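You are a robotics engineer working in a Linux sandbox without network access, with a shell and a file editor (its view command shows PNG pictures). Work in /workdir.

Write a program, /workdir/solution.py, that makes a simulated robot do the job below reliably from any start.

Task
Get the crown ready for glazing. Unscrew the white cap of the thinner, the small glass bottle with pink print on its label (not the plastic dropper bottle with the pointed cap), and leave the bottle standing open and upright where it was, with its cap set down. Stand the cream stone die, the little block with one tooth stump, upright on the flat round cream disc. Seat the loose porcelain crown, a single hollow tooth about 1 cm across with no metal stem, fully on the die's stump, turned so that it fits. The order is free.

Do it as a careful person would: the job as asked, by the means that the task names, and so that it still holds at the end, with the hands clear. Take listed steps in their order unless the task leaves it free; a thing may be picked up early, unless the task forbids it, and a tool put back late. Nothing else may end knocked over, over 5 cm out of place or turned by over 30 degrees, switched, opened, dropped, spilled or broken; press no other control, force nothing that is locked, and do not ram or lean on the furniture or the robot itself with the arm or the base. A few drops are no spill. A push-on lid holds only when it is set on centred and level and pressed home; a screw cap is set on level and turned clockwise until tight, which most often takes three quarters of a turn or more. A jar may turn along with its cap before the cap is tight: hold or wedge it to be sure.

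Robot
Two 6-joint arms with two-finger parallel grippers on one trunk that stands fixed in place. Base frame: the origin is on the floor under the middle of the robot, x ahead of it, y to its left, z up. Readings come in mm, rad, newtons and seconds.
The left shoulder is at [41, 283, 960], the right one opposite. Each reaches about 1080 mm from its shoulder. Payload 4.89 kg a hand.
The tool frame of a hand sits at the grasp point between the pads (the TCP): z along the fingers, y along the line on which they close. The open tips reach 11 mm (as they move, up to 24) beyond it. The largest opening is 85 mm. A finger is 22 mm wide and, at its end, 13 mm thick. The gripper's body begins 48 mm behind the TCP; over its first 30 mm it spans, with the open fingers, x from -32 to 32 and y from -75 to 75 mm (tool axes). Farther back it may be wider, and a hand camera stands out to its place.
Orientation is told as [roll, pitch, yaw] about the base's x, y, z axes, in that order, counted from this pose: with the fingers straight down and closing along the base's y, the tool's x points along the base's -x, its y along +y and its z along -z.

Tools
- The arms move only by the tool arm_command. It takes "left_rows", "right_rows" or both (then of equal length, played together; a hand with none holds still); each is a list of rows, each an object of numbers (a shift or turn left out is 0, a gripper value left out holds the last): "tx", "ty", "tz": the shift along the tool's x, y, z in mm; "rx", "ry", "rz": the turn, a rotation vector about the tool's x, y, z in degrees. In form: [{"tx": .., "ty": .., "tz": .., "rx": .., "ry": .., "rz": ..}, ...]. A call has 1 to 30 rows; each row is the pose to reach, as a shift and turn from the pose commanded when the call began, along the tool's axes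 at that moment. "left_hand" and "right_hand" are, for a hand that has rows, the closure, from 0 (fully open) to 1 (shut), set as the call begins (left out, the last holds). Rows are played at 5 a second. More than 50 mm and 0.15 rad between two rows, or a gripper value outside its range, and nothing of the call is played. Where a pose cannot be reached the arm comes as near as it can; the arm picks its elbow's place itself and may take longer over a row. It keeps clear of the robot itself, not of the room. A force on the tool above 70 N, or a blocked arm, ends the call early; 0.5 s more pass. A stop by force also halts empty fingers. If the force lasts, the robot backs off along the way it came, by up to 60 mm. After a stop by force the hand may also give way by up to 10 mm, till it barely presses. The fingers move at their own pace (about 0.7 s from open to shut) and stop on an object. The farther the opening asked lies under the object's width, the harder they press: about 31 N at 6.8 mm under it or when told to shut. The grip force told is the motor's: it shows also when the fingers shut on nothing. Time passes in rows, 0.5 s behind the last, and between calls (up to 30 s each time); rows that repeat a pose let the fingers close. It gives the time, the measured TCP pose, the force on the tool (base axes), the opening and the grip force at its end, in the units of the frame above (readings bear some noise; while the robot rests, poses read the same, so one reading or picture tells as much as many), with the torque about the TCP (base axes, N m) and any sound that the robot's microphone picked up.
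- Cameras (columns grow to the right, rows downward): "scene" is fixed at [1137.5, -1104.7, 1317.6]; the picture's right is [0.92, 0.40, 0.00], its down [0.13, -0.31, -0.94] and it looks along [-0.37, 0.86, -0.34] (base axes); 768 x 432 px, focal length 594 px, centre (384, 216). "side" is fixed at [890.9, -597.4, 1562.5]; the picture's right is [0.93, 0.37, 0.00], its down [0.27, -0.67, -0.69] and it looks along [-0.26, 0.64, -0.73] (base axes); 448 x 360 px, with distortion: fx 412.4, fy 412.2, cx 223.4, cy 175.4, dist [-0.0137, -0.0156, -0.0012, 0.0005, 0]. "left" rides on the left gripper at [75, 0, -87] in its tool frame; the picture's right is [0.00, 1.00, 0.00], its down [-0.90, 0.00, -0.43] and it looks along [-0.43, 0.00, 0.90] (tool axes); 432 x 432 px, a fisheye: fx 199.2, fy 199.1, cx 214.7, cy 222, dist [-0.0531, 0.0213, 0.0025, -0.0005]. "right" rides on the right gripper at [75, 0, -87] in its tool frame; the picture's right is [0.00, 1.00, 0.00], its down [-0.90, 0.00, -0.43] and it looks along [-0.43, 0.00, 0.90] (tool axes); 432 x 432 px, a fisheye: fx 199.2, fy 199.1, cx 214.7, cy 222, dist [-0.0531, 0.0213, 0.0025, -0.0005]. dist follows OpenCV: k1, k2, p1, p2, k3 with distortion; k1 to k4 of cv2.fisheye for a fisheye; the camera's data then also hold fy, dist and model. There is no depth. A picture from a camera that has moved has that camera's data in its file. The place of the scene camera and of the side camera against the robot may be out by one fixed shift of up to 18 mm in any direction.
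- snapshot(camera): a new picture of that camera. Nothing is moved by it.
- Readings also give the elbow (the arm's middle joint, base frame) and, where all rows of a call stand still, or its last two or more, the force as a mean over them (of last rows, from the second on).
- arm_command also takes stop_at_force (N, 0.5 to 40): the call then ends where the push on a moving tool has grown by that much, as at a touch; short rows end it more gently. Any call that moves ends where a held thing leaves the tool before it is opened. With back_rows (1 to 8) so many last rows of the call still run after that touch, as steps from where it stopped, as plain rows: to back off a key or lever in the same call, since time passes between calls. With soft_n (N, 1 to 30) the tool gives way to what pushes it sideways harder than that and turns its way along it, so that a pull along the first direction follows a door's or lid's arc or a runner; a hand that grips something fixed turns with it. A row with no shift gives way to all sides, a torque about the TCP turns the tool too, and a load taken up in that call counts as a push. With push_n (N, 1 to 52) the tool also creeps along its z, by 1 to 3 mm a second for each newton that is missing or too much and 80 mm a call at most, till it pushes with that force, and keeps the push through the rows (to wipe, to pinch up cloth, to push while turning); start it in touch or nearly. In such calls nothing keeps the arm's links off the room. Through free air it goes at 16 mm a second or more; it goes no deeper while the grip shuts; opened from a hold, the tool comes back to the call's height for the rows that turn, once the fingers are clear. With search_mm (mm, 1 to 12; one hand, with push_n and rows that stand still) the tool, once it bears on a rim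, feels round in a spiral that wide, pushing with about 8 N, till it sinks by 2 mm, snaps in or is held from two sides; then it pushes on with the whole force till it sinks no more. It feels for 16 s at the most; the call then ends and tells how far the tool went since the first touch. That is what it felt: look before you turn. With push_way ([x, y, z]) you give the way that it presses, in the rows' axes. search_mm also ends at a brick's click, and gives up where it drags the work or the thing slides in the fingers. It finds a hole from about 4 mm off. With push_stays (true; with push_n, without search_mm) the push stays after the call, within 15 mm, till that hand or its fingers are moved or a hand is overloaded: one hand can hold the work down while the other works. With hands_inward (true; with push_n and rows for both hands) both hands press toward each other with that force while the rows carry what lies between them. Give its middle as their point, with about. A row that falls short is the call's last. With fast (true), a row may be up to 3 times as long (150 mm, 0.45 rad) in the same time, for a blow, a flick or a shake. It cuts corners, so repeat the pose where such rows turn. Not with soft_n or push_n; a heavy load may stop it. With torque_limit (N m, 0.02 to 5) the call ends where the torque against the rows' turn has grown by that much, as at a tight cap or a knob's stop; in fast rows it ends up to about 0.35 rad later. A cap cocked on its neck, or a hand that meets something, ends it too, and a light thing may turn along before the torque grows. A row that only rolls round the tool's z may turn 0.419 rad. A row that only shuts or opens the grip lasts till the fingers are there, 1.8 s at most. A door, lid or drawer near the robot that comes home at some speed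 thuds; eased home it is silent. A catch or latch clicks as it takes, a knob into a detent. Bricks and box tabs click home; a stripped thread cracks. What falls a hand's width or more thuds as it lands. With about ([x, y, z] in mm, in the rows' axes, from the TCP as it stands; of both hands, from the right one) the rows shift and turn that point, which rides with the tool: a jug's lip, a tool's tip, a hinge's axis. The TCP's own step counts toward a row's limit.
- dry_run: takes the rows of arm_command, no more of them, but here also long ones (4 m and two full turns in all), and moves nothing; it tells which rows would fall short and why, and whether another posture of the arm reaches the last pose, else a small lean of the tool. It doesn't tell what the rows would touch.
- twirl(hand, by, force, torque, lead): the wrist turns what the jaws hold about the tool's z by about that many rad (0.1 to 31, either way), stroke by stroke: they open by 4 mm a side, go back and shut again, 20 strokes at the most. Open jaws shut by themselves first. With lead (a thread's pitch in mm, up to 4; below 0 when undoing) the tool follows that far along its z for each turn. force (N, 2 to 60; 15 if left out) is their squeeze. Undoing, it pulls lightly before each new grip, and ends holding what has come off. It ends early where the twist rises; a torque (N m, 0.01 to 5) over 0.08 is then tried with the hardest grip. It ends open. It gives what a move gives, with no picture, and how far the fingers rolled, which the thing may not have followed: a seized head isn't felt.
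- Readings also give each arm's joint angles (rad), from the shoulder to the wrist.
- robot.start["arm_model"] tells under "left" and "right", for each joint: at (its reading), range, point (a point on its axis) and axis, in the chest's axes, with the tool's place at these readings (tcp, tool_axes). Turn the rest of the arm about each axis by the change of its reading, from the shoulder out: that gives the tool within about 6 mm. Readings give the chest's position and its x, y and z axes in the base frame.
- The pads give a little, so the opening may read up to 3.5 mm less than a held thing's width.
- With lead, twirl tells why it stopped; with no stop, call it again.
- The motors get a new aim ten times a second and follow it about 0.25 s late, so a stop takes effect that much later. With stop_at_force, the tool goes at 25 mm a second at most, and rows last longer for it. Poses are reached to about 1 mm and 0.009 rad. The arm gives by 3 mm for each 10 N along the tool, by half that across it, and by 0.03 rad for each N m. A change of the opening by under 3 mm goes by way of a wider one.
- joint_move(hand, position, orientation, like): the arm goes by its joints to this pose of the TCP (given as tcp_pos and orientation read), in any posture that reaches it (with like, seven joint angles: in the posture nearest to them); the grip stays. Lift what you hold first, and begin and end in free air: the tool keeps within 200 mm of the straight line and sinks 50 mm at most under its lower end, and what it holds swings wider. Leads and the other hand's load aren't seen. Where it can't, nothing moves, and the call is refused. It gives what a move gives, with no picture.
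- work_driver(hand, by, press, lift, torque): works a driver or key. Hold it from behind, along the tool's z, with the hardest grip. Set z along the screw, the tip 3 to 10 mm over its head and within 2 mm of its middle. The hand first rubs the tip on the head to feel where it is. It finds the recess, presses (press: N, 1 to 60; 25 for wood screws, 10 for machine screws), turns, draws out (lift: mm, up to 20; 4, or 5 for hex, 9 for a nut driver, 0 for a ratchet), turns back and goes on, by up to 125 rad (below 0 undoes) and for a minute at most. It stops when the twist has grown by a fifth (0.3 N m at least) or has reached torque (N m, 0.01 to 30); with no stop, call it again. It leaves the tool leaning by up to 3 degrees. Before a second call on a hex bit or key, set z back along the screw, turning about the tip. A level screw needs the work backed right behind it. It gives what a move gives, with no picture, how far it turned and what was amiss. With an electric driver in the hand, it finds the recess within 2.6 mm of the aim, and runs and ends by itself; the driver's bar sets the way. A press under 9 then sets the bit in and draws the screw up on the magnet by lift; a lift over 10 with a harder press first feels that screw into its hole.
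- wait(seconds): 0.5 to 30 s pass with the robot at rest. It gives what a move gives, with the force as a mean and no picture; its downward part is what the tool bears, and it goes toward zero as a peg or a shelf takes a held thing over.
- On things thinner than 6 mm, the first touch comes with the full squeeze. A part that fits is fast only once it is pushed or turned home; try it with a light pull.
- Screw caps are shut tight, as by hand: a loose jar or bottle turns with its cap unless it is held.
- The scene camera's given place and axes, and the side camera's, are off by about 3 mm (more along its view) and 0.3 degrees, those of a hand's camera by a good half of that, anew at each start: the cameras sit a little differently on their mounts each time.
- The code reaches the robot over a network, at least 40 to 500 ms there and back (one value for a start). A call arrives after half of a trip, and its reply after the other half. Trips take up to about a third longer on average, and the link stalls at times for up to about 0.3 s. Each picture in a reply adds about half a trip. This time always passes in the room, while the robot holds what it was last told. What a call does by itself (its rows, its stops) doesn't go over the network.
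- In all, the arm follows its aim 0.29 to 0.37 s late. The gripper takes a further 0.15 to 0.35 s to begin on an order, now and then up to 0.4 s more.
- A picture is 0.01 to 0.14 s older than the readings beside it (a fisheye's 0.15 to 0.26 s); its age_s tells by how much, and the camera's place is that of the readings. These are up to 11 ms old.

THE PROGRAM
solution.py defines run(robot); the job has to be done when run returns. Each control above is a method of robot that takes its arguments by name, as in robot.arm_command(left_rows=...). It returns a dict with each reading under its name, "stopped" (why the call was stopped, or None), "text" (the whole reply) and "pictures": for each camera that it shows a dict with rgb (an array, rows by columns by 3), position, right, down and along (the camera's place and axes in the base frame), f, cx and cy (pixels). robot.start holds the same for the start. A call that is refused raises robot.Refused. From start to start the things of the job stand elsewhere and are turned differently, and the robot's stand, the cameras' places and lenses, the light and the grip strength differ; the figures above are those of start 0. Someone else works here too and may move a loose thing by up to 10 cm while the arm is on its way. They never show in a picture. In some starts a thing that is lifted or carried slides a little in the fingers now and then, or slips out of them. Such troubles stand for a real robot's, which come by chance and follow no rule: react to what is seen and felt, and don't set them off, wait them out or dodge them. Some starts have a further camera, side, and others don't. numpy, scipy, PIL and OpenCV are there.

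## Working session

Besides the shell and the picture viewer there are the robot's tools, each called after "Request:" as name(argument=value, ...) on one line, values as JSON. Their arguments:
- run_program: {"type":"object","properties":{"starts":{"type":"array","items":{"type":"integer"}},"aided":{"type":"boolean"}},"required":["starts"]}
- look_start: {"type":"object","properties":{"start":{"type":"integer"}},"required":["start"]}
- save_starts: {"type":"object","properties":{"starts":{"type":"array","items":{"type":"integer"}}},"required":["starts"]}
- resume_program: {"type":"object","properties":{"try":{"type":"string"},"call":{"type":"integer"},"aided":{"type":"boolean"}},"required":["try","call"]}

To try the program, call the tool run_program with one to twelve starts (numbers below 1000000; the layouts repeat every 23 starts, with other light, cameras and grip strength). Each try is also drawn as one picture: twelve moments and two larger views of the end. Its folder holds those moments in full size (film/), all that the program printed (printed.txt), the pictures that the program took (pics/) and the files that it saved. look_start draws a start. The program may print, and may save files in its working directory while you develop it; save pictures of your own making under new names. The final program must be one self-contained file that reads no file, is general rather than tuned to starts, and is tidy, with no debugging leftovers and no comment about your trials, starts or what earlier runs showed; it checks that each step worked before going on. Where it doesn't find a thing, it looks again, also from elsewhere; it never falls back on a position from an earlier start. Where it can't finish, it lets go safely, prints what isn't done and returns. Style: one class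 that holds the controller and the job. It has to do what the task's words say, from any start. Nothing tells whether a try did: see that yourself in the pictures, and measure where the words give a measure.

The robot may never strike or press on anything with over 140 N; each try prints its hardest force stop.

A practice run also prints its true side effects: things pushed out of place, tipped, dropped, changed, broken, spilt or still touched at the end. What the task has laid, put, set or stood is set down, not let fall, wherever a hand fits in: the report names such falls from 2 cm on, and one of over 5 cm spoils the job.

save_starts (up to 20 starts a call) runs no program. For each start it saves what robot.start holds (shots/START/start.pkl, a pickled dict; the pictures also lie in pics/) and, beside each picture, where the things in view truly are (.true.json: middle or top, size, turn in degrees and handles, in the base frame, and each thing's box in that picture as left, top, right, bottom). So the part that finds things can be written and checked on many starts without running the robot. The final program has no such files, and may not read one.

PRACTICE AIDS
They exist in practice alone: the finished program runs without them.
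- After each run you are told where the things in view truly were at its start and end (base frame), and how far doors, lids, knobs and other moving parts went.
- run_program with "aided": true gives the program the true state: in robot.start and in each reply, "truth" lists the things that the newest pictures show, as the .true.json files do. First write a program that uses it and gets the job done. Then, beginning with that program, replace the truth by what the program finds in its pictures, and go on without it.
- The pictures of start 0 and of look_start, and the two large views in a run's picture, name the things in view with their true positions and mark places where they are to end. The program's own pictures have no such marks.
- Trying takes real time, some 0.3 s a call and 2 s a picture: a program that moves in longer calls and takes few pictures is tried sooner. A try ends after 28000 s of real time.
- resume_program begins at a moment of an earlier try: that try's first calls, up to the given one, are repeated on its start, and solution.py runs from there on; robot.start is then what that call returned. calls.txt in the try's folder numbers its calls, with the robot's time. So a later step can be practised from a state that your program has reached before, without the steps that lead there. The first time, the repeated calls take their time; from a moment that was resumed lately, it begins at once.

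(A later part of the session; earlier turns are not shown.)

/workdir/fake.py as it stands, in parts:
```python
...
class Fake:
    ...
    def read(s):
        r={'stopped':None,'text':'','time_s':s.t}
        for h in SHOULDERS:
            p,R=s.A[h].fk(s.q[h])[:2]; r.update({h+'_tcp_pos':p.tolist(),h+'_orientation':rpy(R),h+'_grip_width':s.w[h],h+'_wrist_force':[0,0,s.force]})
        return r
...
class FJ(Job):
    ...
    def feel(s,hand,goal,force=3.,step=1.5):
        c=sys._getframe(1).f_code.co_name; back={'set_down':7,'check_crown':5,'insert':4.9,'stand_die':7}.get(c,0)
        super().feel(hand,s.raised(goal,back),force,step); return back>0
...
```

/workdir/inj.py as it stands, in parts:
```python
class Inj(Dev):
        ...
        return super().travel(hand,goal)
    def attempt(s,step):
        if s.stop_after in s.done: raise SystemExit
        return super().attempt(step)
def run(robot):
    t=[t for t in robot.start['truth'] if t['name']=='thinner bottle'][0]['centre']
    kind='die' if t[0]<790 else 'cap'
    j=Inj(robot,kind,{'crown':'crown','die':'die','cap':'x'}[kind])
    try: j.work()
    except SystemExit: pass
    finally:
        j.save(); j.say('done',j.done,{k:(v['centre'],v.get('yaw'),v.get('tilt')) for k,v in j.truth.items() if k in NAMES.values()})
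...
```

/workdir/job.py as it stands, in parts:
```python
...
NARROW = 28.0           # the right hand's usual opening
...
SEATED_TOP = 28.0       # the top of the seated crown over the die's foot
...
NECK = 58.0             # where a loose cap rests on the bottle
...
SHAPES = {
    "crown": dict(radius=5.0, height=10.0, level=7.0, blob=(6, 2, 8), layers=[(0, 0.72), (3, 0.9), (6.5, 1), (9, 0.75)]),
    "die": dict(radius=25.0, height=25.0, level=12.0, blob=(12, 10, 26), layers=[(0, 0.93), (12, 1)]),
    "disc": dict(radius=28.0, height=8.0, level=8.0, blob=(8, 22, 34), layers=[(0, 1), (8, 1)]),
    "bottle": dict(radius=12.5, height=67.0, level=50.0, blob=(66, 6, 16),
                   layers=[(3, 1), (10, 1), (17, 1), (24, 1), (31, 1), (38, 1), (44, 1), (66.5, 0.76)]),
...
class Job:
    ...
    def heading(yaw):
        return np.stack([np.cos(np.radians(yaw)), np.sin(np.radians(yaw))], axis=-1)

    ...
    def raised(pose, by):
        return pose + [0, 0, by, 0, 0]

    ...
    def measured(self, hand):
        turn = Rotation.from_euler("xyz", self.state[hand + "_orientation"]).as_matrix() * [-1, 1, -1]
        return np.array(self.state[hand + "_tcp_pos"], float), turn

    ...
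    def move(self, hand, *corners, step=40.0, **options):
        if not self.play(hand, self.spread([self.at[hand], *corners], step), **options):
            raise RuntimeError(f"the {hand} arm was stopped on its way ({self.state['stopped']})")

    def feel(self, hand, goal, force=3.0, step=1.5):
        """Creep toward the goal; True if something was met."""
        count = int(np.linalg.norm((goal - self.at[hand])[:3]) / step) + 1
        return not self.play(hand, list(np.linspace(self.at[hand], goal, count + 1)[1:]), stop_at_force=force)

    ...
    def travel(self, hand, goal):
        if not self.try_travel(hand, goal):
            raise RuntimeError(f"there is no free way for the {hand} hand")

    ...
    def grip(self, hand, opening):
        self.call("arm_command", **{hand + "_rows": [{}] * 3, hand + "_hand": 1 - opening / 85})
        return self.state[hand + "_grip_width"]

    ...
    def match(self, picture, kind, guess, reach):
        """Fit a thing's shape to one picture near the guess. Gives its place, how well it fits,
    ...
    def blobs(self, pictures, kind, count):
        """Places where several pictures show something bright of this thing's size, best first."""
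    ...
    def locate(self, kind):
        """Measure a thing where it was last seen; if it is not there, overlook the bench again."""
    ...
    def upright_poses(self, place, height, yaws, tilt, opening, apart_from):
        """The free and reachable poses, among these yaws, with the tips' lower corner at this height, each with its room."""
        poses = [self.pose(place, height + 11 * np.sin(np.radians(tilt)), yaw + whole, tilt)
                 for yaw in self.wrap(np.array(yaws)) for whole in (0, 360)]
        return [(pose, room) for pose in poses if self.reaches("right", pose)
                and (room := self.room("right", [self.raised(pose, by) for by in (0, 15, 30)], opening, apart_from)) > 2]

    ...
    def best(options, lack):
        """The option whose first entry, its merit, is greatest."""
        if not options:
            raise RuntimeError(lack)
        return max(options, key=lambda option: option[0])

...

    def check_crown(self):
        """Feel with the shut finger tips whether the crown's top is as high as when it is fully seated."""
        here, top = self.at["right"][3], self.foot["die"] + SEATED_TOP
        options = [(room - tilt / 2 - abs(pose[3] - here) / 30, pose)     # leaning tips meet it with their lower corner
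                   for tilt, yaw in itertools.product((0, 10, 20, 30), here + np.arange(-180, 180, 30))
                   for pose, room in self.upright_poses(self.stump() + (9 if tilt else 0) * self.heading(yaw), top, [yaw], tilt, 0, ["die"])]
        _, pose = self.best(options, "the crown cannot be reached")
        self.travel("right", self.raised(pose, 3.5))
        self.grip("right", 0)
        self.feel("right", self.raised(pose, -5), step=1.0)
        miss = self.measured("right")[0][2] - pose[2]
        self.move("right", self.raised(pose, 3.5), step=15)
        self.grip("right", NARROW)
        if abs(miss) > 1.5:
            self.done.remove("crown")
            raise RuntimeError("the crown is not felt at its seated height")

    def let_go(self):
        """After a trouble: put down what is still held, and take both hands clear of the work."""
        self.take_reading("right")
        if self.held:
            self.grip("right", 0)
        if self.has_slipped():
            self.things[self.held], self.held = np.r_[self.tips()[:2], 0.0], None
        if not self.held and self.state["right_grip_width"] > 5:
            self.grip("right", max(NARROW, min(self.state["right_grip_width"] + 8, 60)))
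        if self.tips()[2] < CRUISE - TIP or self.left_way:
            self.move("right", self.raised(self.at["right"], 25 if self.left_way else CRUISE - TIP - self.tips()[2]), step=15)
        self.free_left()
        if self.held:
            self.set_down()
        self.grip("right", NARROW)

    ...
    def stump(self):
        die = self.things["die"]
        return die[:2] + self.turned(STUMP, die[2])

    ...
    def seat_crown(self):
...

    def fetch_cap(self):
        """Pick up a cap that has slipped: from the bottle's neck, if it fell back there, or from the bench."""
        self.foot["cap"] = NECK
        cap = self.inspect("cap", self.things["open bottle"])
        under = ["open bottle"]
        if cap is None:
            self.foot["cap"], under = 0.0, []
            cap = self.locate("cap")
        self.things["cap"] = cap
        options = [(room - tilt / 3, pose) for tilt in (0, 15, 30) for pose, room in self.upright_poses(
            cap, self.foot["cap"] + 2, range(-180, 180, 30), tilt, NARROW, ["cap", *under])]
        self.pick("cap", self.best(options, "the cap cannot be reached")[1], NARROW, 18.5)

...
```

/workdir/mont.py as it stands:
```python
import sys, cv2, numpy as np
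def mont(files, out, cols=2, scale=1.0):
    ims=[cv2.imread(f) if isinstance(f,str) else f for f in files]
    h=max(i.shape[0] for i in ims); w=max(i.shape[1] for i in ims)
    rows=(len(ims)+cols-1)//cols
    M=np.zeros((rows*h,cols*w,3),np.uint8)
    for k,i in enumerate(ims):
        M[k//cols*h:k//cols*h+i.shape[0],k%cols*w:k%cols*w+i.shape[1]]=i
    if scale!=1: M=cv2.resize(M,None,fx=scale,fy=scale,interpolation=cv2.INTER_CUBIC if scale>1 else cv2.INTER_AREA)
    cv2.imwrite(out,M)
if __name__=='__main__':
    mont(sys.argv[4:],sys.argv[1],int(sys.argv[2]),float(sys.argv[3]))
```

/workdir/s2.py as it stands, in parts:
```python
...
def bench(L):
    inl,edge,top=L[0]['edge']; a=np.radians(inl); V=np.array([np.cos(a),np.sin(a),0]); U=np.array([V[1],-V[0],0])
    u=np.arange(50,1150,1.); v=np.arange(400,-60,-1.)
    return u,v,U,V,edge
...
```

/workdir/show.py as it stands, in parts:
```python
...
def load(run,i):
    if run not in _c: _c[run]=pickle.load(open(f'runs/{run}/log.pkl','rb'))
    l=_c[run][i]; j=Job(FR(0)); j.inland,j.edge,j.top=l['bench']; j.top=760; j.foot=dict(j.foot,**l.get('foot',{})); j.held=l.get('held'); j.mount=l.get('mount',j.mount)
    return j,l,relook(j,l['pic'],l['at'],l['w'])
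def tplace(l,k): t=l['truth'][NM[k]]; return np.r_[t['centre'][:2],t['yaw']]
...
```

```bash
cd /workdir; for n in 106 107 111; do echo "## $n"; grep -B3 -m1 DROPPED runs/026_start$n/dev.txt | cut -c1-170;  awk '/DROPPED/{f=1} f' runs/026_start$n/dev.txt | cut -c1-170 | sed -n 2,22p; done; grep -h "moved flat" runs/02[56]*/dev.txt | cut -c1-170
```

```text
## 106
340 feel unscrew False off goal [-0.4  0.9  0.2] F [0.5, -1.0, 0.2]
350 == lay_cap
353   moved lid [848.0, -27.0, 850.0] -> [820.0, -58.0, 767.0] -112.0 180 held cap tips [848.6 -27.6  82.5]
353 DROPPED cap at [848.6 -27.6  82.5] 0.1 []
353 == let go
355 grip right 0.1 [851.8 -31.4 865.9 130.3  11.9]
357 == lay_cap
361   m cap #23 [105.  10.] [30.5 27.1] 0.91 0.05
369   m cap #24 [-15.  28.] [22.4 31.6] 0.75 0.05
377   m cap #25 [-135.   10.] [32.2 31.5] 0.88 0.05
381   m cap #26 [-75.  10.] [29.7 32.1] 0.91 0.05
393   m cap #27 [165.  10.] [33.  28.9] 0.85 0.05
400   m cap #28 [45. 28.] [24.6 24.6] 0.69 0.05
400 inspect cap None mount [-0.   0.2 -1.6 -1.3  0.2 -0.1]
405   m cap #29 [105.  10.] [30.  32.3] 0.54 0.05
413   m cap #30 [-15.  28.] [29.  31.4] 0.4 0.05
413 inspect cap None mount [-0.   0.2 -1.6 -1.3  0.2 -0.1]
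455 survey {'die': [1.0, -1.0, 1.0], 'disc': [1.0, 1.0], 'open bottle': [-1.0, -0.0]} top 759.9
494 survey {'die': [1.0, -1.0, 1.0], 'disc': [1.0, 1.0], 'open bottle': [-1.0, -0.0]} top 759.9
536 survey {'die': [1.0, -1.0, 1.0], 'disc': [1.0, 1.0], 'open bottle': [-1.0, -0.0]} top 759.9
536 == let go
541 == lay_cap
548   m cap #57 [-135.   10.] [32.7 31.8] 0.89 0.05
555   m cap #58 [-15.  28.] [22.1 31.9] 0.76 0.05
562   m cap #59 [105.  10.] [30.9 27.1] 0.89 0.05
## 107
475 feel unscrew False off goal [ 0.5  0.6 -0.2] F [0.0, -0.2, 1.0]
485 == lay_cap
489   moved lid [813.0, -63.0, 849.0] -> [813.0, -63.0, 825.0] 15.0 0 held cap tips [813.7 -63.9  82.8]
489 DROPPED cap at [813.7 -63.9  82.8] 0.0 []
489 == let go
491 grip right 0.0 [817.8 -66.6 866.1 145.3  11.8]
493 == lay_cap
497   m cap #41 [105.  10.] [ 1.9 -2.3] 0.59 0.05
503   m cap #42 [-15.  10.] [-2.6 -0.3] 0.73 0.05
509   m cap #43 [-135.   10.] [3.1 3.1] 0.62 0.05
514   m cap #44 [-75.  10.] [-0.8  2.4] 0.73 0.05
521   m cap #45 [45. 10.] [-1.7 -3.6] 0.6 0.05
521 inspect cap None mount [ 0.7  0.7  1.9 -0.4  1.2  0.6]
527   m cap #46 [105.  10.] [9.  0.9] 0.36 0.05
533   m cap #47 [-15.  10.] [-3.6 -5.9] 0.29 0.05
533 inspect cap None mount [ 0.7  0.7  1.9 -0.4  1.2  0.6]
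571 survey {'die': [1.0, -0.0, 0.0], 'disc': [1.0, -0.0], 'open bottle': [1.0, -1.0]} top 759.8
615 survey {'die': [1.0, -0.0, 0.0], 'disc': [1.0, -0.0], 'open bottle': [1.0, -1.0]} top 759.8
657 survey {'die': [1.0, -0.0, 0.0], 'disc': [1.0, -0.0], 'open bottle': [1.0, -1.0]} top 759.8
657 == let go
661 == lay_cap
669   m cap #73 [-135.   10.] [3.1 2.4] 0.62 0.05
675   m cap #74 [-15.  10.] [-3.8  0.4] 0.71 0.05
682   m cap #75 [105.  10.] [ 2.3 -4.4] 0.61 0.05
691   m cap #76 [-75.  10.] [-0.7  2.2] 0.73 0.05
## 111
329 feel unscrew False off goal [-0.2  1.   0.1] F [0.1, -0.3, -0.6]
338 == lay_cap
342   moved lid [848.0, -26.0, 849.0] -> [981.0, -70.0, 769.0] -178.0 90 held cap tips [848.8 -27.2  82.4]
342 DROPPED cap at [848.8 -27.2  82.4] 0.1 []
342 == let go
344 grip right 0.1 [852.  -31.1 865.8 129.8  12.1]
346 == lay_cap
350   m cap #24 [105.  10.] [-128.9   38.8] 0.92 0.05
356   m cap #25 [-15.  28.] [-139.5   43.5] 0.77 0.05
362   m cap #26 [-135.   10.] [-129.2   45.7] 0.91 0.05
368   m cap #27 [-75.  10.] [-132.7   46.3] 0.94 0.05
379   m cap #28 [165.  10.] [-127.1   42.3] 0.86 0.05
385   m cap #29 [45. 28.] [-136.2   35.9] 0.74 0.05
385 inspect cap None mount [ 0.7  0.8 -0.1 -0.7  1.4  0.4]
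392   m cap #30 [150.  10.] [-135.9   47.3] 0.55 0.05
398   m cap #31 [30. 28.] [-133.3   40.8] 0.5 0.05
398 inspect cap None mount [ 0.7  0.8 -0.1 -0.7  1.4  0.4]
439 survey {'die': [-2.0, 1.0, 1.0], 'disc': [0.0, -0.0], 'open bottle': [-1.0, -0.0], 'cap': [4.0, 2.0]} top 759.9
450   m cap #41 [30. 35.] [3.4 0.5] 0.69 0.05
450 inspect cap None mount [ 0.7  0.8 -0.1 -0.7  1.4  0.4]
487 survey {'die': [-2.0, 1.0, 1.0], 'disc': [0.0, -0.0], 'open bottle': [-1.0, -0.0], 'cap': [5.0, 2.0]} top 759.9
497   m cap #50 [30. 35.] [3.3 0.9] 0.71 0.05
500   m cap #51 [45. 35.] [2.6 1.3] 0.62 0.05
500 inspect cap None mount [ 0.7  0.8 -0.1 -0.7  1.4  0.4]
539 survey {'die': [-2.0, 1.0, 1.0], 'disc': [0.0, -0.0], 'open bottle': [-1.0, -0.0], 'cap': [5.0, 2.0]} top 759.9
74   moved flat firing disc [730.0, -106.0, 764.0] -> [790.0, -117.0, 764.0] -15.0 0 held None tips [733.8 -33.2  36.7]
184   moved flat firing disc [867.0, -270.0, 764.0] -> [955.0, -232.0, 764.0] -45.0 0 held None tips [ 922.  -215.8   17.7]
```

```bash
cd /workdir; cat > cp1.py <<'EOF'
from show import *
np.set_printoptions(precision=2,suppress=True,linewidth=200)
run=sys.argv[1]; L=pickle.load(open(f'runs/{run}/log.pkl','rb'))
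idx=[i for i,l in enumerate(L) if l['tag'].startswith('survey') and i>20]
groups=np.split(idx,np.where(np.diff([L[i]['t'] for i in idx])>9)[0]+1)
for g in groups[:3]:
    ps=[load(run,i)[2] for i in g]; j,l,_=load(run,g[0])
    for k in('die','disc','open bottle'): j.things[k]=tplace(l,k)
    t=tplace(l,'cap'); print(len(g),'true',t)
    for guess in j.blobs(ps,'cap',8):
        near=sorted(ps,key=lambda p:np.linalg.norm(p['position'][:2]-guess[:2]))[:4]
        print('  ',(guess-t)[:2].round(),np.array(sorted([j.match(p,'cap',guess,9)[1]+.15 for p in near])[::-1]))
EOF
python cp1.py 026_start106; python show.py 026_start106 29 35 36 026_start107 41 42 43
```

```text
9 true [ 820.  -58. -112.]
   [-124.  299.] [0.72 0.69 0.21 0.1 ]
   [-161.  333.] [0.52 0.46 0.44 0.1 ]
   [-142.  314.] [0.62 0.57 0.57 0.1 ]
   [158.  -5.] [0.67 0.64 0.54 0.51]
   [237. -70.] [0.63 0.6  0.56 0.2 ]
   [-388.  212.] [0.44 0.43 0.41 0.1 ]
   [-470.  292.] [0.39 0.36 0.1  0.1 ]
   [-176.  348.] [0.55 0.52 0.49 0.1 ]
3 true [ 820.  -58. -112.]
   [230. -58.] [0.67 0.65 0.64]
   [244. -75.] [0.65 0.58 0.48]
   [304. -89.] [0.81 0.65 0.1 ]
   [260. -91.] [0.66 0.6  0.2 ]
   [162.  -4.] [0.61 0.59 0.52]
   [ -75. -100.] [0.63 0.61 0.57]
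   [ 274. -107.] [0.7  0.68 0.1 ]
   [318. -72.] [0.75 0.61 0.1 ]
5 true [ 820.  -58. -112.]
   [-27. 330.] [0.64 0.59 0.41 0.1 ]
   [-121.  298.] [0.71 0.64 0.64 0.43]
   [-3. -0.] [1.05 1.05 0.31 0.1 ]
   [-138.  313.] [0.69 0.68 0.66 0.25]
   [-173.  345.] [0.6  0.57 0.56 0.1 ]
   [-379.  204.] [0.48 0.46 0.45 0.1 ]
   [-403.  228.] [0.46 0.43 0.4  0.1 ]
   [-156.  331.] [0.59 0.59 0.53 0.1 ]
```

View /workdir/v/a.png

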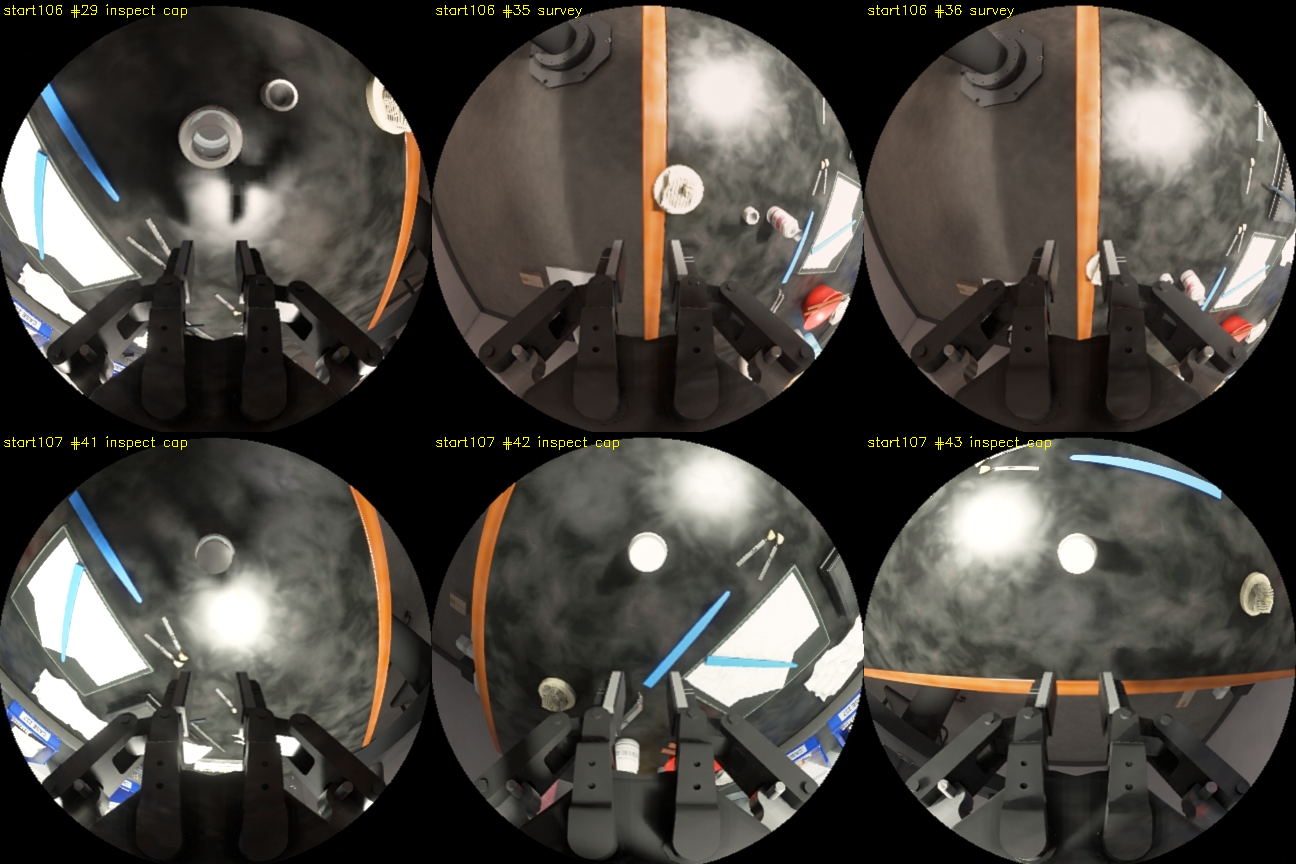

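```bash
cd /workdir; python - <<'EOF'
s=open('job.py').read()
def rep(a,b,n=1):
    global s
    assert s.count(a)==n,(a,s.count(a))
    s=s.replace(a,b)
a=s.index('    def check_crown(self):'); b=s.index('    def let_go(self):')
s=s[:a]+'''    def feel_top(self, kind, place, high, low):
        """The height at which the shut finger tips, let down from high to low, meet a thing at this place."""
        here = self.at["right"][3]
        options = [(room - tilt / 2 - abs(pose[3] - here) / 30, pose)     # leaning tips meet it with their lower corner
                   for tilt, yaw in itertools.product((0, 10, 20, 30), here + np.arange(-180, 180, 30))
                   for pose, room in self.upright_poses(place[:2] + (9 if tilt else 0) * self.heading(yaw), high, [yaw], tilt, 0, [kind])]
        _, pose = self.best(options, f"the top of the {kind} cannot be reached")
        self.travel("right", pose)
        self.grip("right", 0)
        self.feel("right", self.raised(pose, low - high), step=1.0)
        height = high + self.measured("right")[0][2] - pose[2]
        self.move("right", pose, step=15)
        self.grip("right", NARROW)
        return height

    def check_crown(self):
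        top = self.foot["die"] + SEATED_TOP
        if abs(self.feel_top("die", self.stump(), top + 3.5, top - 5) - top) > 1.5:
            self.done.remove("crown")
            raise RuntimeError("the crown is not felt at its seated height")

'''+s[b:]
a=s.index('    def fetch_cap(self):'); b=s.index('        options = [(room - tilt / 3, pose) for tilt in (0, 15, 30)')
s=s[:a]+'''    def fetch_cap(self):
        """Pick up a cap that has slipped: from the bottle's neck, if it is felt there, or from the bench."""
        bottle, mouth = self.things["open bottle"], SHAPES["open bottle"]["height"]
        self.things.pop("cap", None)
        if self.feel_top("open bottle", bottle, mouth + 16, mouth + 1.5) > mouth + 3.5:
            cap, self.foot["cap"], under = bottle, NECK, ["open bottle"]
        else:
            self.foot["cap"], under = 0.0, []
            cap = self.locate("cap")
'''+s[b:]
open('job.py','w').write(s)
EOF
sed -i "s/'check_crown':5/'feel_top':5/" fake.py; sed -n '/def fetch_cap/,/def check_bottle/p' job.py
```

```text
    def fetch_cap(self):
        """Pick up a cap that has slipped: from the bottle's neck, if it is felt there, or from the bench."""
        bottle, mouth = self.things["open bottle"], SHAPES["open bottle"]["height"]
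        self.things.pop("cap", None)
        if self.feel_top("open bottle", bottle, mouth + 16, mouth + 1.5) > mouth + 3.5:
            cap, self.foot["cap"], under = bottle, NECK, ["open bottle"]
        else:
            self.foot["cap"], under = 0.0, []
            cap = self.locate("cap")
        options = [(room - tilt / 3, pose) for tilt in (0, 15, 30) for pose, room in self.upright_poses(
            cap, self.foot["cap"] + 2, range(-180, 180, 30), tilt, NARROW, ["cap", *under])]
        self.pick("cap", self.best(options, "the cap cannot be reached")[1], NARROW, 18.5)

    def lay_cap(self):
        if "bottle" not in self.done:
            return
        if not self.held:
            self.fetch_cap()
        self.set_down()
        if self.sight("cap") is None:
            raise RuntimeError("the cap is not seen where it was set down")
        self.done.add("cap")

    def check_bottle(self):
```

```bash
cd /workdir; python - <<'EOF'
s=open('job.py').read()
def rep(a,b,n=1):
    global s
    assert s.count(a)==n,(a,s.count(a))
    s=s.replace(a,b)
rep('''        self.things.pop("cap", None)
''','')
rep('''        options = [(room - tilt / 3, pose) for tilt in (0, 15, 30) for pose, room in self.upright_poses(
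            cap, self.foot["cap"] + 2, range(-180, 180, 30), tilt, NARROW, ["cap", *under])]
''','''        options = [(room - tilt / 3 - abs(pose[3] - self.at["right"][3]) / 30, pose) for tilt in (0, 15, 30)
                   for pose, room in self.upright_poses(cap, self.foot["cap"] + 2, range(-180, 180, 30), tilt, NARROW, ["cap", *under])]
''')
open('job.py','w').write(s)
s=open('inj.py').read()
s=s.replace("kind='die' if t[0]<790 else 'cap'","kind='cap'")
s=s.replace("""    def attempt(s,step):
""","""    def seat_crown(s): s.done.add('crown'); s.things.pop('crown') if 0 else None
    def stand_die(s): s.done|={'die','disc'}
    def attempt(s,step):
""")
open('inj_cap.py','w').write(s)
EOF
cat job.py dev.py inj_cap.py > solution.py; python -c "import solution"
```

```text
(no output)
```

Request:
run_program(starts=[107,112,110], aided=true)

```text
start 107: the program ran to its end; ended at 621 s after 429 calls; force stops 0; side effects: thinner tipped; spilled 6 ml or g; thinner was pushed out of place; something was spilt; picture: runs/027_start107/film.png
truly, at the start (base frame, mm): thinner bottle middle [813.0, -64.0, 792.0], turned -45.0 degrees; stone die middle [703.0, -48.0, 773.0], turned -31.0 degrees; flat firing disc middle [867.0, -270.0, 764.0], turned -47.0 degrees; lamp head middle [660.0, 151.0, 1257.0], turned to -0.0 degrees (shut 0.0, open 35.0); glaze syringe middle [638.0, 233.0, 767.0], turned 137.0 degrees; syringe cap middle [601.0, 268.0, 767.0], turned 137.0 degrees; ceramic-tipped tweezers leaf middle [652.0, 246.0, 767.0], turned to 4.5 degrees (shut 0.0, open 4.0); porcelain crown middle [665.0, 71.0, 765.0], turned -45.0 degrees; ceramic-tipped tweezers middle [658.0, 245.0, 761.0], turned -45.0 degrees; syringe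 plunger middle [695.0, 179.0, 767.0], slid to -0.0 (shut 0.0, open 45.0); lid middle [813.0, -64.0, 820.0], turned -45.0 degrees; shade tab middle [599.0, 346.0, 767.0], turned 5.0 degrees; shade tab middle [749.0, 116.0, 762.0], turned 46.0 degrees; shade tab middle [608.0, 348.0, 767.0], turned 5.0 degrees; lower lamp arm middle [530.0, 513.0, 1046.0], turned to -0.0 degrees (shut 0.0, open 25.0); shade guide middle [671.0, 332.0, 766.0], turned 5.0 degrees
truly, at the end (base frame, mm): thinner bottle middle [843.0, -75.0, 772.0], turned -32.0 degrees; stone die middle [703.0, -48.0, 773.0], turned -31.0 degrees; flat firing disc middle [867.0, -270.0, 764.0], turned -47.0 degrees; lid middle [816.0, -130.0, 769.0], turned -28.0 degrees; blue spatula middle [918.0, -51.0, 762.0], turned 132.0 degrees; lower lamp arm middle [530.0, 513.0, 1046.0], turned to -0.0 degrees (shut 0.0, open 25.0); shade tab middle [830.0, 38.0, 762.0], turned 33.0 degrees; locking tweezers leaf middle [1041.0, -167.0, 768.0], turned to 4.5 degrees (shut 0.0, open 4.0); shade tab middle [840.0, 55.0, 762.0], turned 55.0 degrees; locking tweezers middle [1037.0, -168.0, 761.0], turned 134.0 degrees; blue spatula middle [964.0, 37.0, 771.0], turned 71.0 degrees; paper tissue middle [945.0, 38.0, 768.0]; porcelain crown middle [665.0, 71.0, 765.0], turned -45.0 degrees; lamp swivel middle [553.0, 519.0, 813.0], turned to -0.0 degrees (shut 0.0, open 100.0); tweezers slide lock middle [1083.0, -210.0, 765.0], slid to 0.0 (shut 0.0, open 80.0); paper tissue middle [974.0, 44.0, 769.0]
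truly, parts that move: lamp head turns from 0 (shut) to 35 (open) degrees: -0 at the start, -0 to -0 on the way, -0 at the end; ceramic-tipped tweezers leaf turns from 0 (shut) to 4 (open) degrees: 4.5 at the start, 4.5 to 4.5 on the way, 4.5 at the end; syringe plunger slides from 0 (shut) to 45 (open) mm: -0 at the start, -0 to -0 on the way, -0 at the end; lower lamp arm turns from 0 (shut) to 25 (open) degrees: -0 at the start, -0 to -0 on the way, -0 at the end; lamp swivel turns from 0 (shut) to 100 (open) degrees: -0 at the start, -0 to -0 on the way, -0 at the end; powder jar lid turns from 0 (shut) to 170 (open) degrees: 128 at the start, 128 to 128 on the way, 128 at the end; locking tweezers leaf turns from 0 (shut) to 4 (open) degrees: 4.5 at the start, 4.5 to 4.5 on the way, 4.5 at the end; tweezers slide lock slides from 0 (shut) to 80 (open) mm: 0 at the start, 0 to 0 on the way, 0 at the end
lay_cap: the cap has slipped from the fingers
lay_cap: the cap is not seen where it was set down
lay_cap: the cap was not found
lay_cap: the cap was not found
Not done: its cap is not set down
Not done: the open bottle is not seen standing where it was

start 112: the program ran to its end; ended at 813 s after 565 calls; force stops 0; side effects: thinner tipped; spilled 4 ml or g; thinner was pushed out of place; something was spilt; picture: runs/027_start112/film.png
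truly, at the start (base frame, mm): thinner bottle middle [884.0, 7.0, 792.0], turned -45.0 degrees; stone die middle [643.0, 121.0, 773.0], turned -49.0 degrees; flat firing disc middle [759.0, -11.0, 764.0], turned 93.0 degrees; lamp head middle [730.0, 221.0, 1257.0], turned to -0.0 degrees (shut 0.0, open 35.0); lamp button middle [747.0, 182.0, 1302.0], slid to -0.0 (shut 0.0, open 3.0); upper lamp arm middle [655.0, 439.0, 1281.0], turned to -0.0 degrees (shut 0.0, open 45.0); lower lamp arm middle [601.0, 584.0, 1046.0], turned to -0.0 degrees (shut 0.0, open 25.0); glaze syringe middle [709.0, 303.0, 767.0], turned 137.0 degrees; ceramic-tipped tweezers leaf middle [723.0, 316.0, 767.0], turned to 4.5 degrees (shut 0.0, open 4.0); porcelain crown middle [735.0, 141.0, 765.0], turned -45.0 degrees; ceramic-tipped tweezers middle [729.0, 316.0, 761.0], turned -45.0 degrees; syringe plunger middle [766.0, 249.0, 767.0], slid to -0.0 (shut 0.0, open 45.0); shade guide middle [742.0, 402.0, 766.0], turned 5.0 degrees; shade tab middle [819.0, 187.0, 762.0], turned 46.0 degrees; thin glaze brush middle [827.0, 283.0, 762.0], turned -47.0 degrees
truly, at the end (base frame, mm): thinner bottle middle [903.0, -21.0, 772.0], turned 27.0 degrees; stone die middle [643.0, 121.0, 773.0], turned -49.0 degrees; flat firing disc middle [773.0, 42.0, 764.0], turned 88.0 degrees; lid middle [828.0, -86.0, 769.0], turned 30.0 degrees; blue spatula middle [989.0, 20.0, 762.0], turned 132.0 degrees; shade tab middle [901.0, 109.0, 762.0], turned 33.0 degrees; locking tweezers leaf middle [1112.0, -97.0, 768.0], turned to 4.5 degrees (shut 0.0, open 4.0); shade tab middle [911.0, 126.0, 762.0], turned 55.0 degrees; locking tweezers middle [1107.0, -97.0, 761.0], turned 134.0 degrees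; porcelain crown middle [735.0, 141.0, 765.0], turned -45.0 degrees; blue spatula middle [1035.0, 108.0, 771.0], turned 71.0 degrees; paper tissue middle [1016.0, 109.0, 768.0]; tweezers slide lock middle [1154.0, -140.0, 765.0], slid to 0.0 (shut 0.0, open 80.0); paper tissue middle [1045.0, 115.0, 769.0]; lower lamp arm middle [601.0, 584.0, 1046.0], turned to -0.0 degrees (shut 0.0, open 25.0); glass slab middle [1039.0, 123.0, 763.0], turned -52.0 degrees
truly, parts that move: lamp head turns from 0 (shut) to 35 (open) degrees: -0 at the start, -0 to -0 on the way, -0 at the end; lamp button slides from 0 (shut) to 3 (open) mm: -0 at the start, -0 to -0 on the way, -0 at the end; upper lamp arm turns from 0 (shut) to 45 (open) degrees: -0 at the start, -0 to -0 on the way, -0 at the end; lower lamp arm turns from 0 (shut) to 25 (open) degrees: -0 at the start, -0 to -0 on the way, -0 at the end; ceramic-tipped tweezers leaf turns from 0 (shut) to 4 (open) degrees: 4.5 at the start, 4.5 to 4.5 on the way, 4.5 at the end; syringe plunger slides from 0 (shut) to 45 (open) mm: -0 at the start, -0 to -0 on the way, -0 at the end; lamp swivel turns from 0 (shut) to 100 (open) degrees: -0 at the start, -0 to -0 on the way, -0 at the end; locking tweezers leaf turns from 0 (shut) to 4 (open) degrees: 4.5 at the start, 4.5 to 4.5 on the way, 4.5 at the end
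lay_cap: the cap has slipped from the fingers
lay_cap: the cap is not seen where it was set down
lay_cap: the cap was not found
lay_cap: the cap was not found
Not done: its cap is not set down
Not done: the open bottle is not seen standing where it was

start 110: the program ran to its end; ended at 294 s after 186 calls; force stops 3, the hardest at 106 N; side effects: thinner was pushed out of place; thinner is still touched; thinner/cap is still touched; picture: runs/027_start110/film.png
truly, at the start (base frame, mm): thinner bottle middle [778.0, -28.0, 792.0], turned -45.0 degrees; stone die middle [661.0, -66.0, 773.0], turned -127.0 degrees; flat firing disc middle [812.0, -198.0, 764.0], turned -80.0 degrees; lamp head middle [624.0, 186.0, 1257.0], turned to -0.0 degrees (shut 0.0, open 35.0); syringe cap middle [566.0, 303.0, 767.0], turned 137.0 degrees; glaze syringe middle [603.0, 268.0, 767.0], turned 137.0 degrees; porcelain crown middle [629.0, 106.0, 765.0], turned -45.0 degrees; ceramic-tipped tweezers leaf middle [617.0, 281.0, 767.0], turned to 4.5 degrees (shut 0.0, open 4.0); ceramic-tipped tweezers middle [623.0, 280.0, 761.0], turned -45.0 degrees; syringe plunger middle [660.0, 214.0, 767.0], slid to -0.0 (shut 0.0, open 45.0); shade tab middle [713.0, 152.0, 762.0], turned 46.0 degrees; shade guide middle [636.0, 367.0, 766.0], turned 5.0 degrees; lower lamp arm middle [495.0, 548.0, 1046.0], turned to -0.0 degrees (shut 0.0, open 25.0); lid middle [778.0, -28.0, 820.0], turned -45.0 degrees; thin glaze brush middle [721.0, 247.0, 762.0], turned -47.0 degrees; mixing paper middle [767.0, 297.0, 780.0]
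truly, at the end (base frame, mm): thinner bottle middle [740.0, -163.0, 850.0], turned -30.0 degrees; stone die middle [661.0, -66.0, 773.0], turned -127.0 degrees; flat firing disc middle [812.0, -198.0, 764.0], turned -80.0 degrees; lid middle [740.0, -163.0, 882.0], turned 30.0 degrees; lower lamp arm middle [495.0, 548.0, 1046.0], turned to -0.0 degrees (shut 0.0, open 25.0); blue spatula middle [883.0, -15.0, 762.0], turned 132.0 degrees; shade tab middle [795.0, 73.0, 762.0], turned 33.0 degrees; locking tweezers leaf middle [1006.0, -132.0, 768.0], turned to 4.5 degrees (shut 0.0, open 4.0); shade tab middle [805.0, 90.0, 762.0], turned 55.0 degrees; locking tweezers middle [1001.0, -133.0, 761.0], turned 134.0 degrees; porcelain crown middle [629.0, 106.0, 765.0], turned -45.0 degrees; blue spatula middle [928.0, 73.0, 771.0], turned 71.0 degrees; paper tissue middle [910.0, 73.0, 768.0]; lamp swivel middle [518.0, 555.0, 813.0], turned to -0.0 degrees (shut 0.0, open 100.0); tweezers slide lock middle [1048.0, -175.0, 765.0], slid to 0.0 (shut 0.0, open 80.0); paper tissue middle [939.0, 79.0, 769.0]
truly, parts that move: lamp head turns from 0 (shut) to 35 (open) degrees: -0 at the start, -0 to -0 on the way, -0 at the end; ceramic-tipped tweezers leaf turns from 0 (shut) to 4 (open) degrees: 4.5 at the start, 4.5 to 4.5 on the way, 4.5 at the end; syringe plunger slides from 0 (shut) to 45 (open) mm: -0 at the start, -0 to -0 on the way, -0 at the end; lower lamp arm turns from 0 (shut) to 25 (open) degrees: -0 at the start, -0 to -0 on the way, -0 at the end; lamp swivel turns from 0 (shut) to 100 (open) degrees: -0 at the start, -0 to -0 on the way, -0 at the end; locking tweezers leaf turns from 0 (shut) to 4 (open) degrees: 4.5 at the start, 4.5 to 4.5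 on the way, 4.5 at the end; powder jar lid turns from 0 (shut) to 170 (open) degrees: 128 at the start, 128 to 128 on the way, 128 at the end; tweezers slide lock slides from 0 (shut) to 80 (open) mm: 0 at the start, 0 to 0 on the way, 0 at the end
lay_cap: the cap has slipped from the fingers
lay_cap: the right arm was stopped on its way (None)
let_go: the right arm was stopped on its way (stopped in row 2 (right hand): the force on the tool passed its limit at 95 N (the readings are from after the stop); the commanded pose is now the measured one)
lay_cap: the right arm was stopped on its way (None)
let_go: the right arm was stopped on its way (stopped in row 1 (right hand): the force on the tool passed its limit at 97 N (the readings are from after the stop); the commanded pose is now the measured one)
lay_cap: the right arm was stopped on its way (None)
let_go: the right arm was stopped on its way (stopped in row 1 (right hand): the force on the tool passed its limit at 106 N (the readings are from after the stop); the commanded pose is now the measured one)
Not done: its cap is not set down
Not done: the open bottle is not seen standing where it was
```

```bash
cd /workdir; for n in 107 112 110; do echo "## $n"; grep -B1 -m1 DROPPED runs/027_start$n/dev.txt | cut -c1-170;  awk '/DROPPED/{f=1} f' runs/027_start$n/dev.txt | cut -c1-230 | sed -n 2,24p; done; grep -n "" runs/027_start110/calls.txt | tail -22 | cut -c1-200
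```

```text
## 107
213   moved lid [814.0, -65.0, 848.0] -> [813.0, -68.0, 826.0] 17.0 36 held cap tips [813.6 -64.8  82.2]
213 DROPPED cap at [813.6 -64.8  82.2] 0.0 []
213 == let go
214 grip right 0.0 [817.8 -67.6 865.7 144.9  12.1]
216 == lay_cap
220 grip right 0.0 [813.6 -63.6 864.  144.9   0. ]
222 feel feel_top True off goal [-0.5  1.  10.9] F [-0.5, -0.8, 1.7]
229   moved thinner bottle [814.0, -64.0, 792.0] -> [816.0, -61.0, 793.0] -46.0 6 held None tips [813.4 -63.   60. ]
229   moved lid [813.0, -68.0, 826.0] -> [813.0, -68.0, 825.0] -4.0 67 held None tips [813.4 -63.   60. ]
229 feel pick False off goal [-0.2  0.7  0. ] F [-0.1, -0.1, 0.5]
231   moved thinner bottle [816.0, -61.0, 793.0] -> [826.0, -45.0, 793.0] -43.0 38 held cap tips [813.5 -63.1  59.9]
231   moved lid [813.0, -68.0, 825.0] -> [814.0, -66.0, 818.0] -6.0 68 held cap tips [813.5 -63.1  59.9]
231 grip right 16.0 [813.6 -63.6 844.  150.    0. ]
232   moved thinner bottle [826.0, -45.0, 793.0] -> [825.0, -46.0, 814.0] -43.0 39 held cap tips [813.1 -64.6  80.5]
232   moved lid [814.0, -66.0, 818.0] -> [814.0, -67.0, 838.0] -6.0 68 held cap tips [813.1 -64.6  80.5]
234   moved thinner bottle [825.0, -46.0, 814.0] -> [843.0, -110.0, 775.0] -31.0 84 held cap tips [ 825.9 -136.4   24.5]
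234   moved lid [814.0, -67.0, 838.0] -> [827.0, -138.0, 779.0] -21.0 82 held cap tips [ 825.9 -136.4   24.5]
234   width 16.0 13.9 tips [ 825.9 -136.4   24.5]
236 feel set_down True off goal [ 0.1  1.  32.8] F [0.6, -0.9, 5.5]
238   moved thinner bottle [843.0, -110.0, 776.0] -> [847.0, -104.0, 772.0] -30.0 91 held cap tips [ 826.2 -135.9   26.2]
238   moved lid [827.0, -138.0, 780.0] -> [830.0, -133.0, 771.0] -31.0 91 held cap tips [ 826.2 -135.9   26.2]
241   moved thinner bottle [847.0, -105.0, 773.0] -> [837.0, -97.0, 772.0] -39.0 91 held None tips [ 749.6 -118.6   21.6]
241   moved lid [830.0, -134.0, 771.0] -> [816.0, -130.0, 769.0] -28.0 90 held None tips [ 749.6 -118.6   21.6]
242   m cap #13 [165.  10.] [12.8  0.3] 0.3 0.05
242 glance cap None
## 112
259   moved lid [884.0, 8.0, 849.0] -> [882.0, 11.0, 826.0] -29.0 39 held cap tips [884.4   6.8  83.5]
259 DROPPED cap at [884.4   6.8  83.5] 0.0 []
259 == let go
260 grip right 0.0 [884.4  -0.7 866.1  89.9  18.1]
262 == lay_cap
267 grip right 0.2 [888.4   9.4 865.3  29.9  10. ]
270   moved lid [882.0, 11.0, 826.0] -> [882.0, 12.0, 825.0] -28.0 44 held None tips [892.2  11.7  77. ]
270 feel feel_top True off goal [0.  0.2 9.6] F [0.1, 0.0, 2.0]
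277   moved lid [882.0, 11.0, 826.0] -> [881.0, 12.0, 825.0] -28.0 59 held None tips [883.2   6.4  62.9]
277 feel pick False off goal [-0.9 -0.5  0.1] F [0.6, 0.3, -0.6]
279   moved thinner bottle [886.0, 6.0, 792.0] -> [889.0, 1.0, 793.0] -44.0 7 held cap tips [883.2   6.5  64.6]
279   moved lid [881.0, 12.0, 825.0] -> [883.0, 8.0, 825.0] -31.0 52 held cap tips [883.2   6.5  64.6]
279 grip right 19.6 [878.8   3.9 845.8  30.   15. ]
280   moved thinner bottle [889.0, 1.0, 793.0] -> [903.0, -21.0, 773.0] 26.0 90 held cap tips [883.5   4.8  82.9]
280   moved lid [883.0, 8.0, 825.0] -> [883.0, 7.0, 842.0] -29.0 57 held cap tips [883.5   4.8  82.9]
280   width 19.6 17.9 tips [883.5   4.8  82.9]
283   moved lid [883.0, 7.0, 842.0] -> [830.0, -90.0, 776.0] -29.0 57 held cap tips [829.9 -92.7  17. ]
285   moved lid [830.0, -90.0, 776.0] -> [830.0, -89.0, 771.0] -29.0 58 held cap tips [830.4 -90.9  12.2]
285 feel set_down True off goal [ 0.4  0.2 16.4] F [1.3, -0.4, 1.0]
287   moved lid [830.0, -89.0, 771.0] -> [828.0, -86.0, 769.0] 30.0 90 held cap tips [831.  -91.8  11.9]
291   m cap #12 [45. 10.] [0.2 0.5] 0.58 0.05
291 glance cap None
295   m cap #13 [-15.  10.] [-0.6 -1.9] 0.65 0.05
295 glance cap None
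300   moved flat firing disc [759.0, -11.0, 764.0] -> [773.0, 42.0, 764.0] 88.0 0 held None tips [808.3 -15.7  24.1]
## 110
208   moved lid [778.0, -28.0, 848.0] -> [778.0, -29.0, 824.0] 14.0 0 held cap tips [777.3 -27.5  82.4]
208 DROPPED cap at [777.3 -27.5  82.4] 0.0 []
208 == let go
210 grip right 0.0 [780.8 -31.1 865.9 134.9  12.2]
212 == lay_cap
216 grip right 0.1 [777.4 -27.7 864.  134.9   0. ]
219 feel feel_top True off goal [ 0.4 -0.1  5.8] F [-0.9, -0.9, 0.5]
227 feel pick False off goal [ 0.5 -0.7 -0.2] F [-0.2, -0.3, 0.1]
229 grip right 18.4 [777.4 -27.7 844.  120.    0. ]
230   moved thinner bottle [778.0, -29.0, 792.0] -> [778.0, -29.0, 812.0] -45.0 0 held cap tips [777.7 -28.4  79.5]
230   moved lid [778.0, -29.0, 825.0] -> [778.0, -29.0, 844.0] 14.0 0 held cap tips [777.7 -28.4  79.5]
233   moved thinner bottle [778.0, -29.0, 812.0] -> [790.0, -105.0, 792.0] -44.0 2 held cap tips [ 790.7 -104.1   48.5]
233   moved lid [778.0, -29.0, 844.0] -> [791.0, -105.0, 824.0] 14.0 1 held cap tips [ 790.7 -104.1   48.5]
233 == let go
234 grip right 18.4 [ 790.4 -104.   832.5  119.9   -0.6]
236   moved lid [791.0, -104.0, 824.0] -> [794.0, -104.0, 824.0] 16.0 3 held cap tips [ 792.3 -104.2   44.8]
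236   ! [] stopped in row 2 (right hand): the force on the tool passed its limit at 95 N (the readings are from after the tips [ 792.3 -104.2   44.8] held cap
236   width 18.4 21.4 tips [ 792.3 -104.2   44.8]
236 == lay_cap
237   width 21.4 18.3 tips [ 793.7 -104.9   47.5]
237 == let go
239 grip right 18.3 [ 793.3 -104.8  831.5  120.1   -0.7]
240   ! [] stopped in row 1 (right hand): the force on the tool passed its limit at 97 N (the readings are from after the tips [ 795.5 -105.6   47.2] held cap
240   width 18.3 19.2 tips [ 795.5 -105.6   47.2]
240 == lay_cap
165:165 274.1 s dry_run
166:166 275.8 s arm_command
167:167 276.9 s wait
168:168 277.1 s snapshot
169:169 277.4 s dry_run
170:170 279.6 s arm_command
171:171 280.8 s wait
172:172 281.9 s wait
173:173 282.1 s snapshot
174:174 282.4 s dry_run
175:175 284.0 s arm_command
176:176 285.2 s wait
177:177 285.3 s snapshot
178:178 285.6 s dry_run
179:179 287.2 s arm_command
180:180 288.4 s wait
181:181 288.5 s snapshot
182:182 288.9 s dry_run
183:183 291.1 s arm_command
184:184 292.2 s wait
185:185 293.4 s wait
186:186 293.5 s snapshot
```

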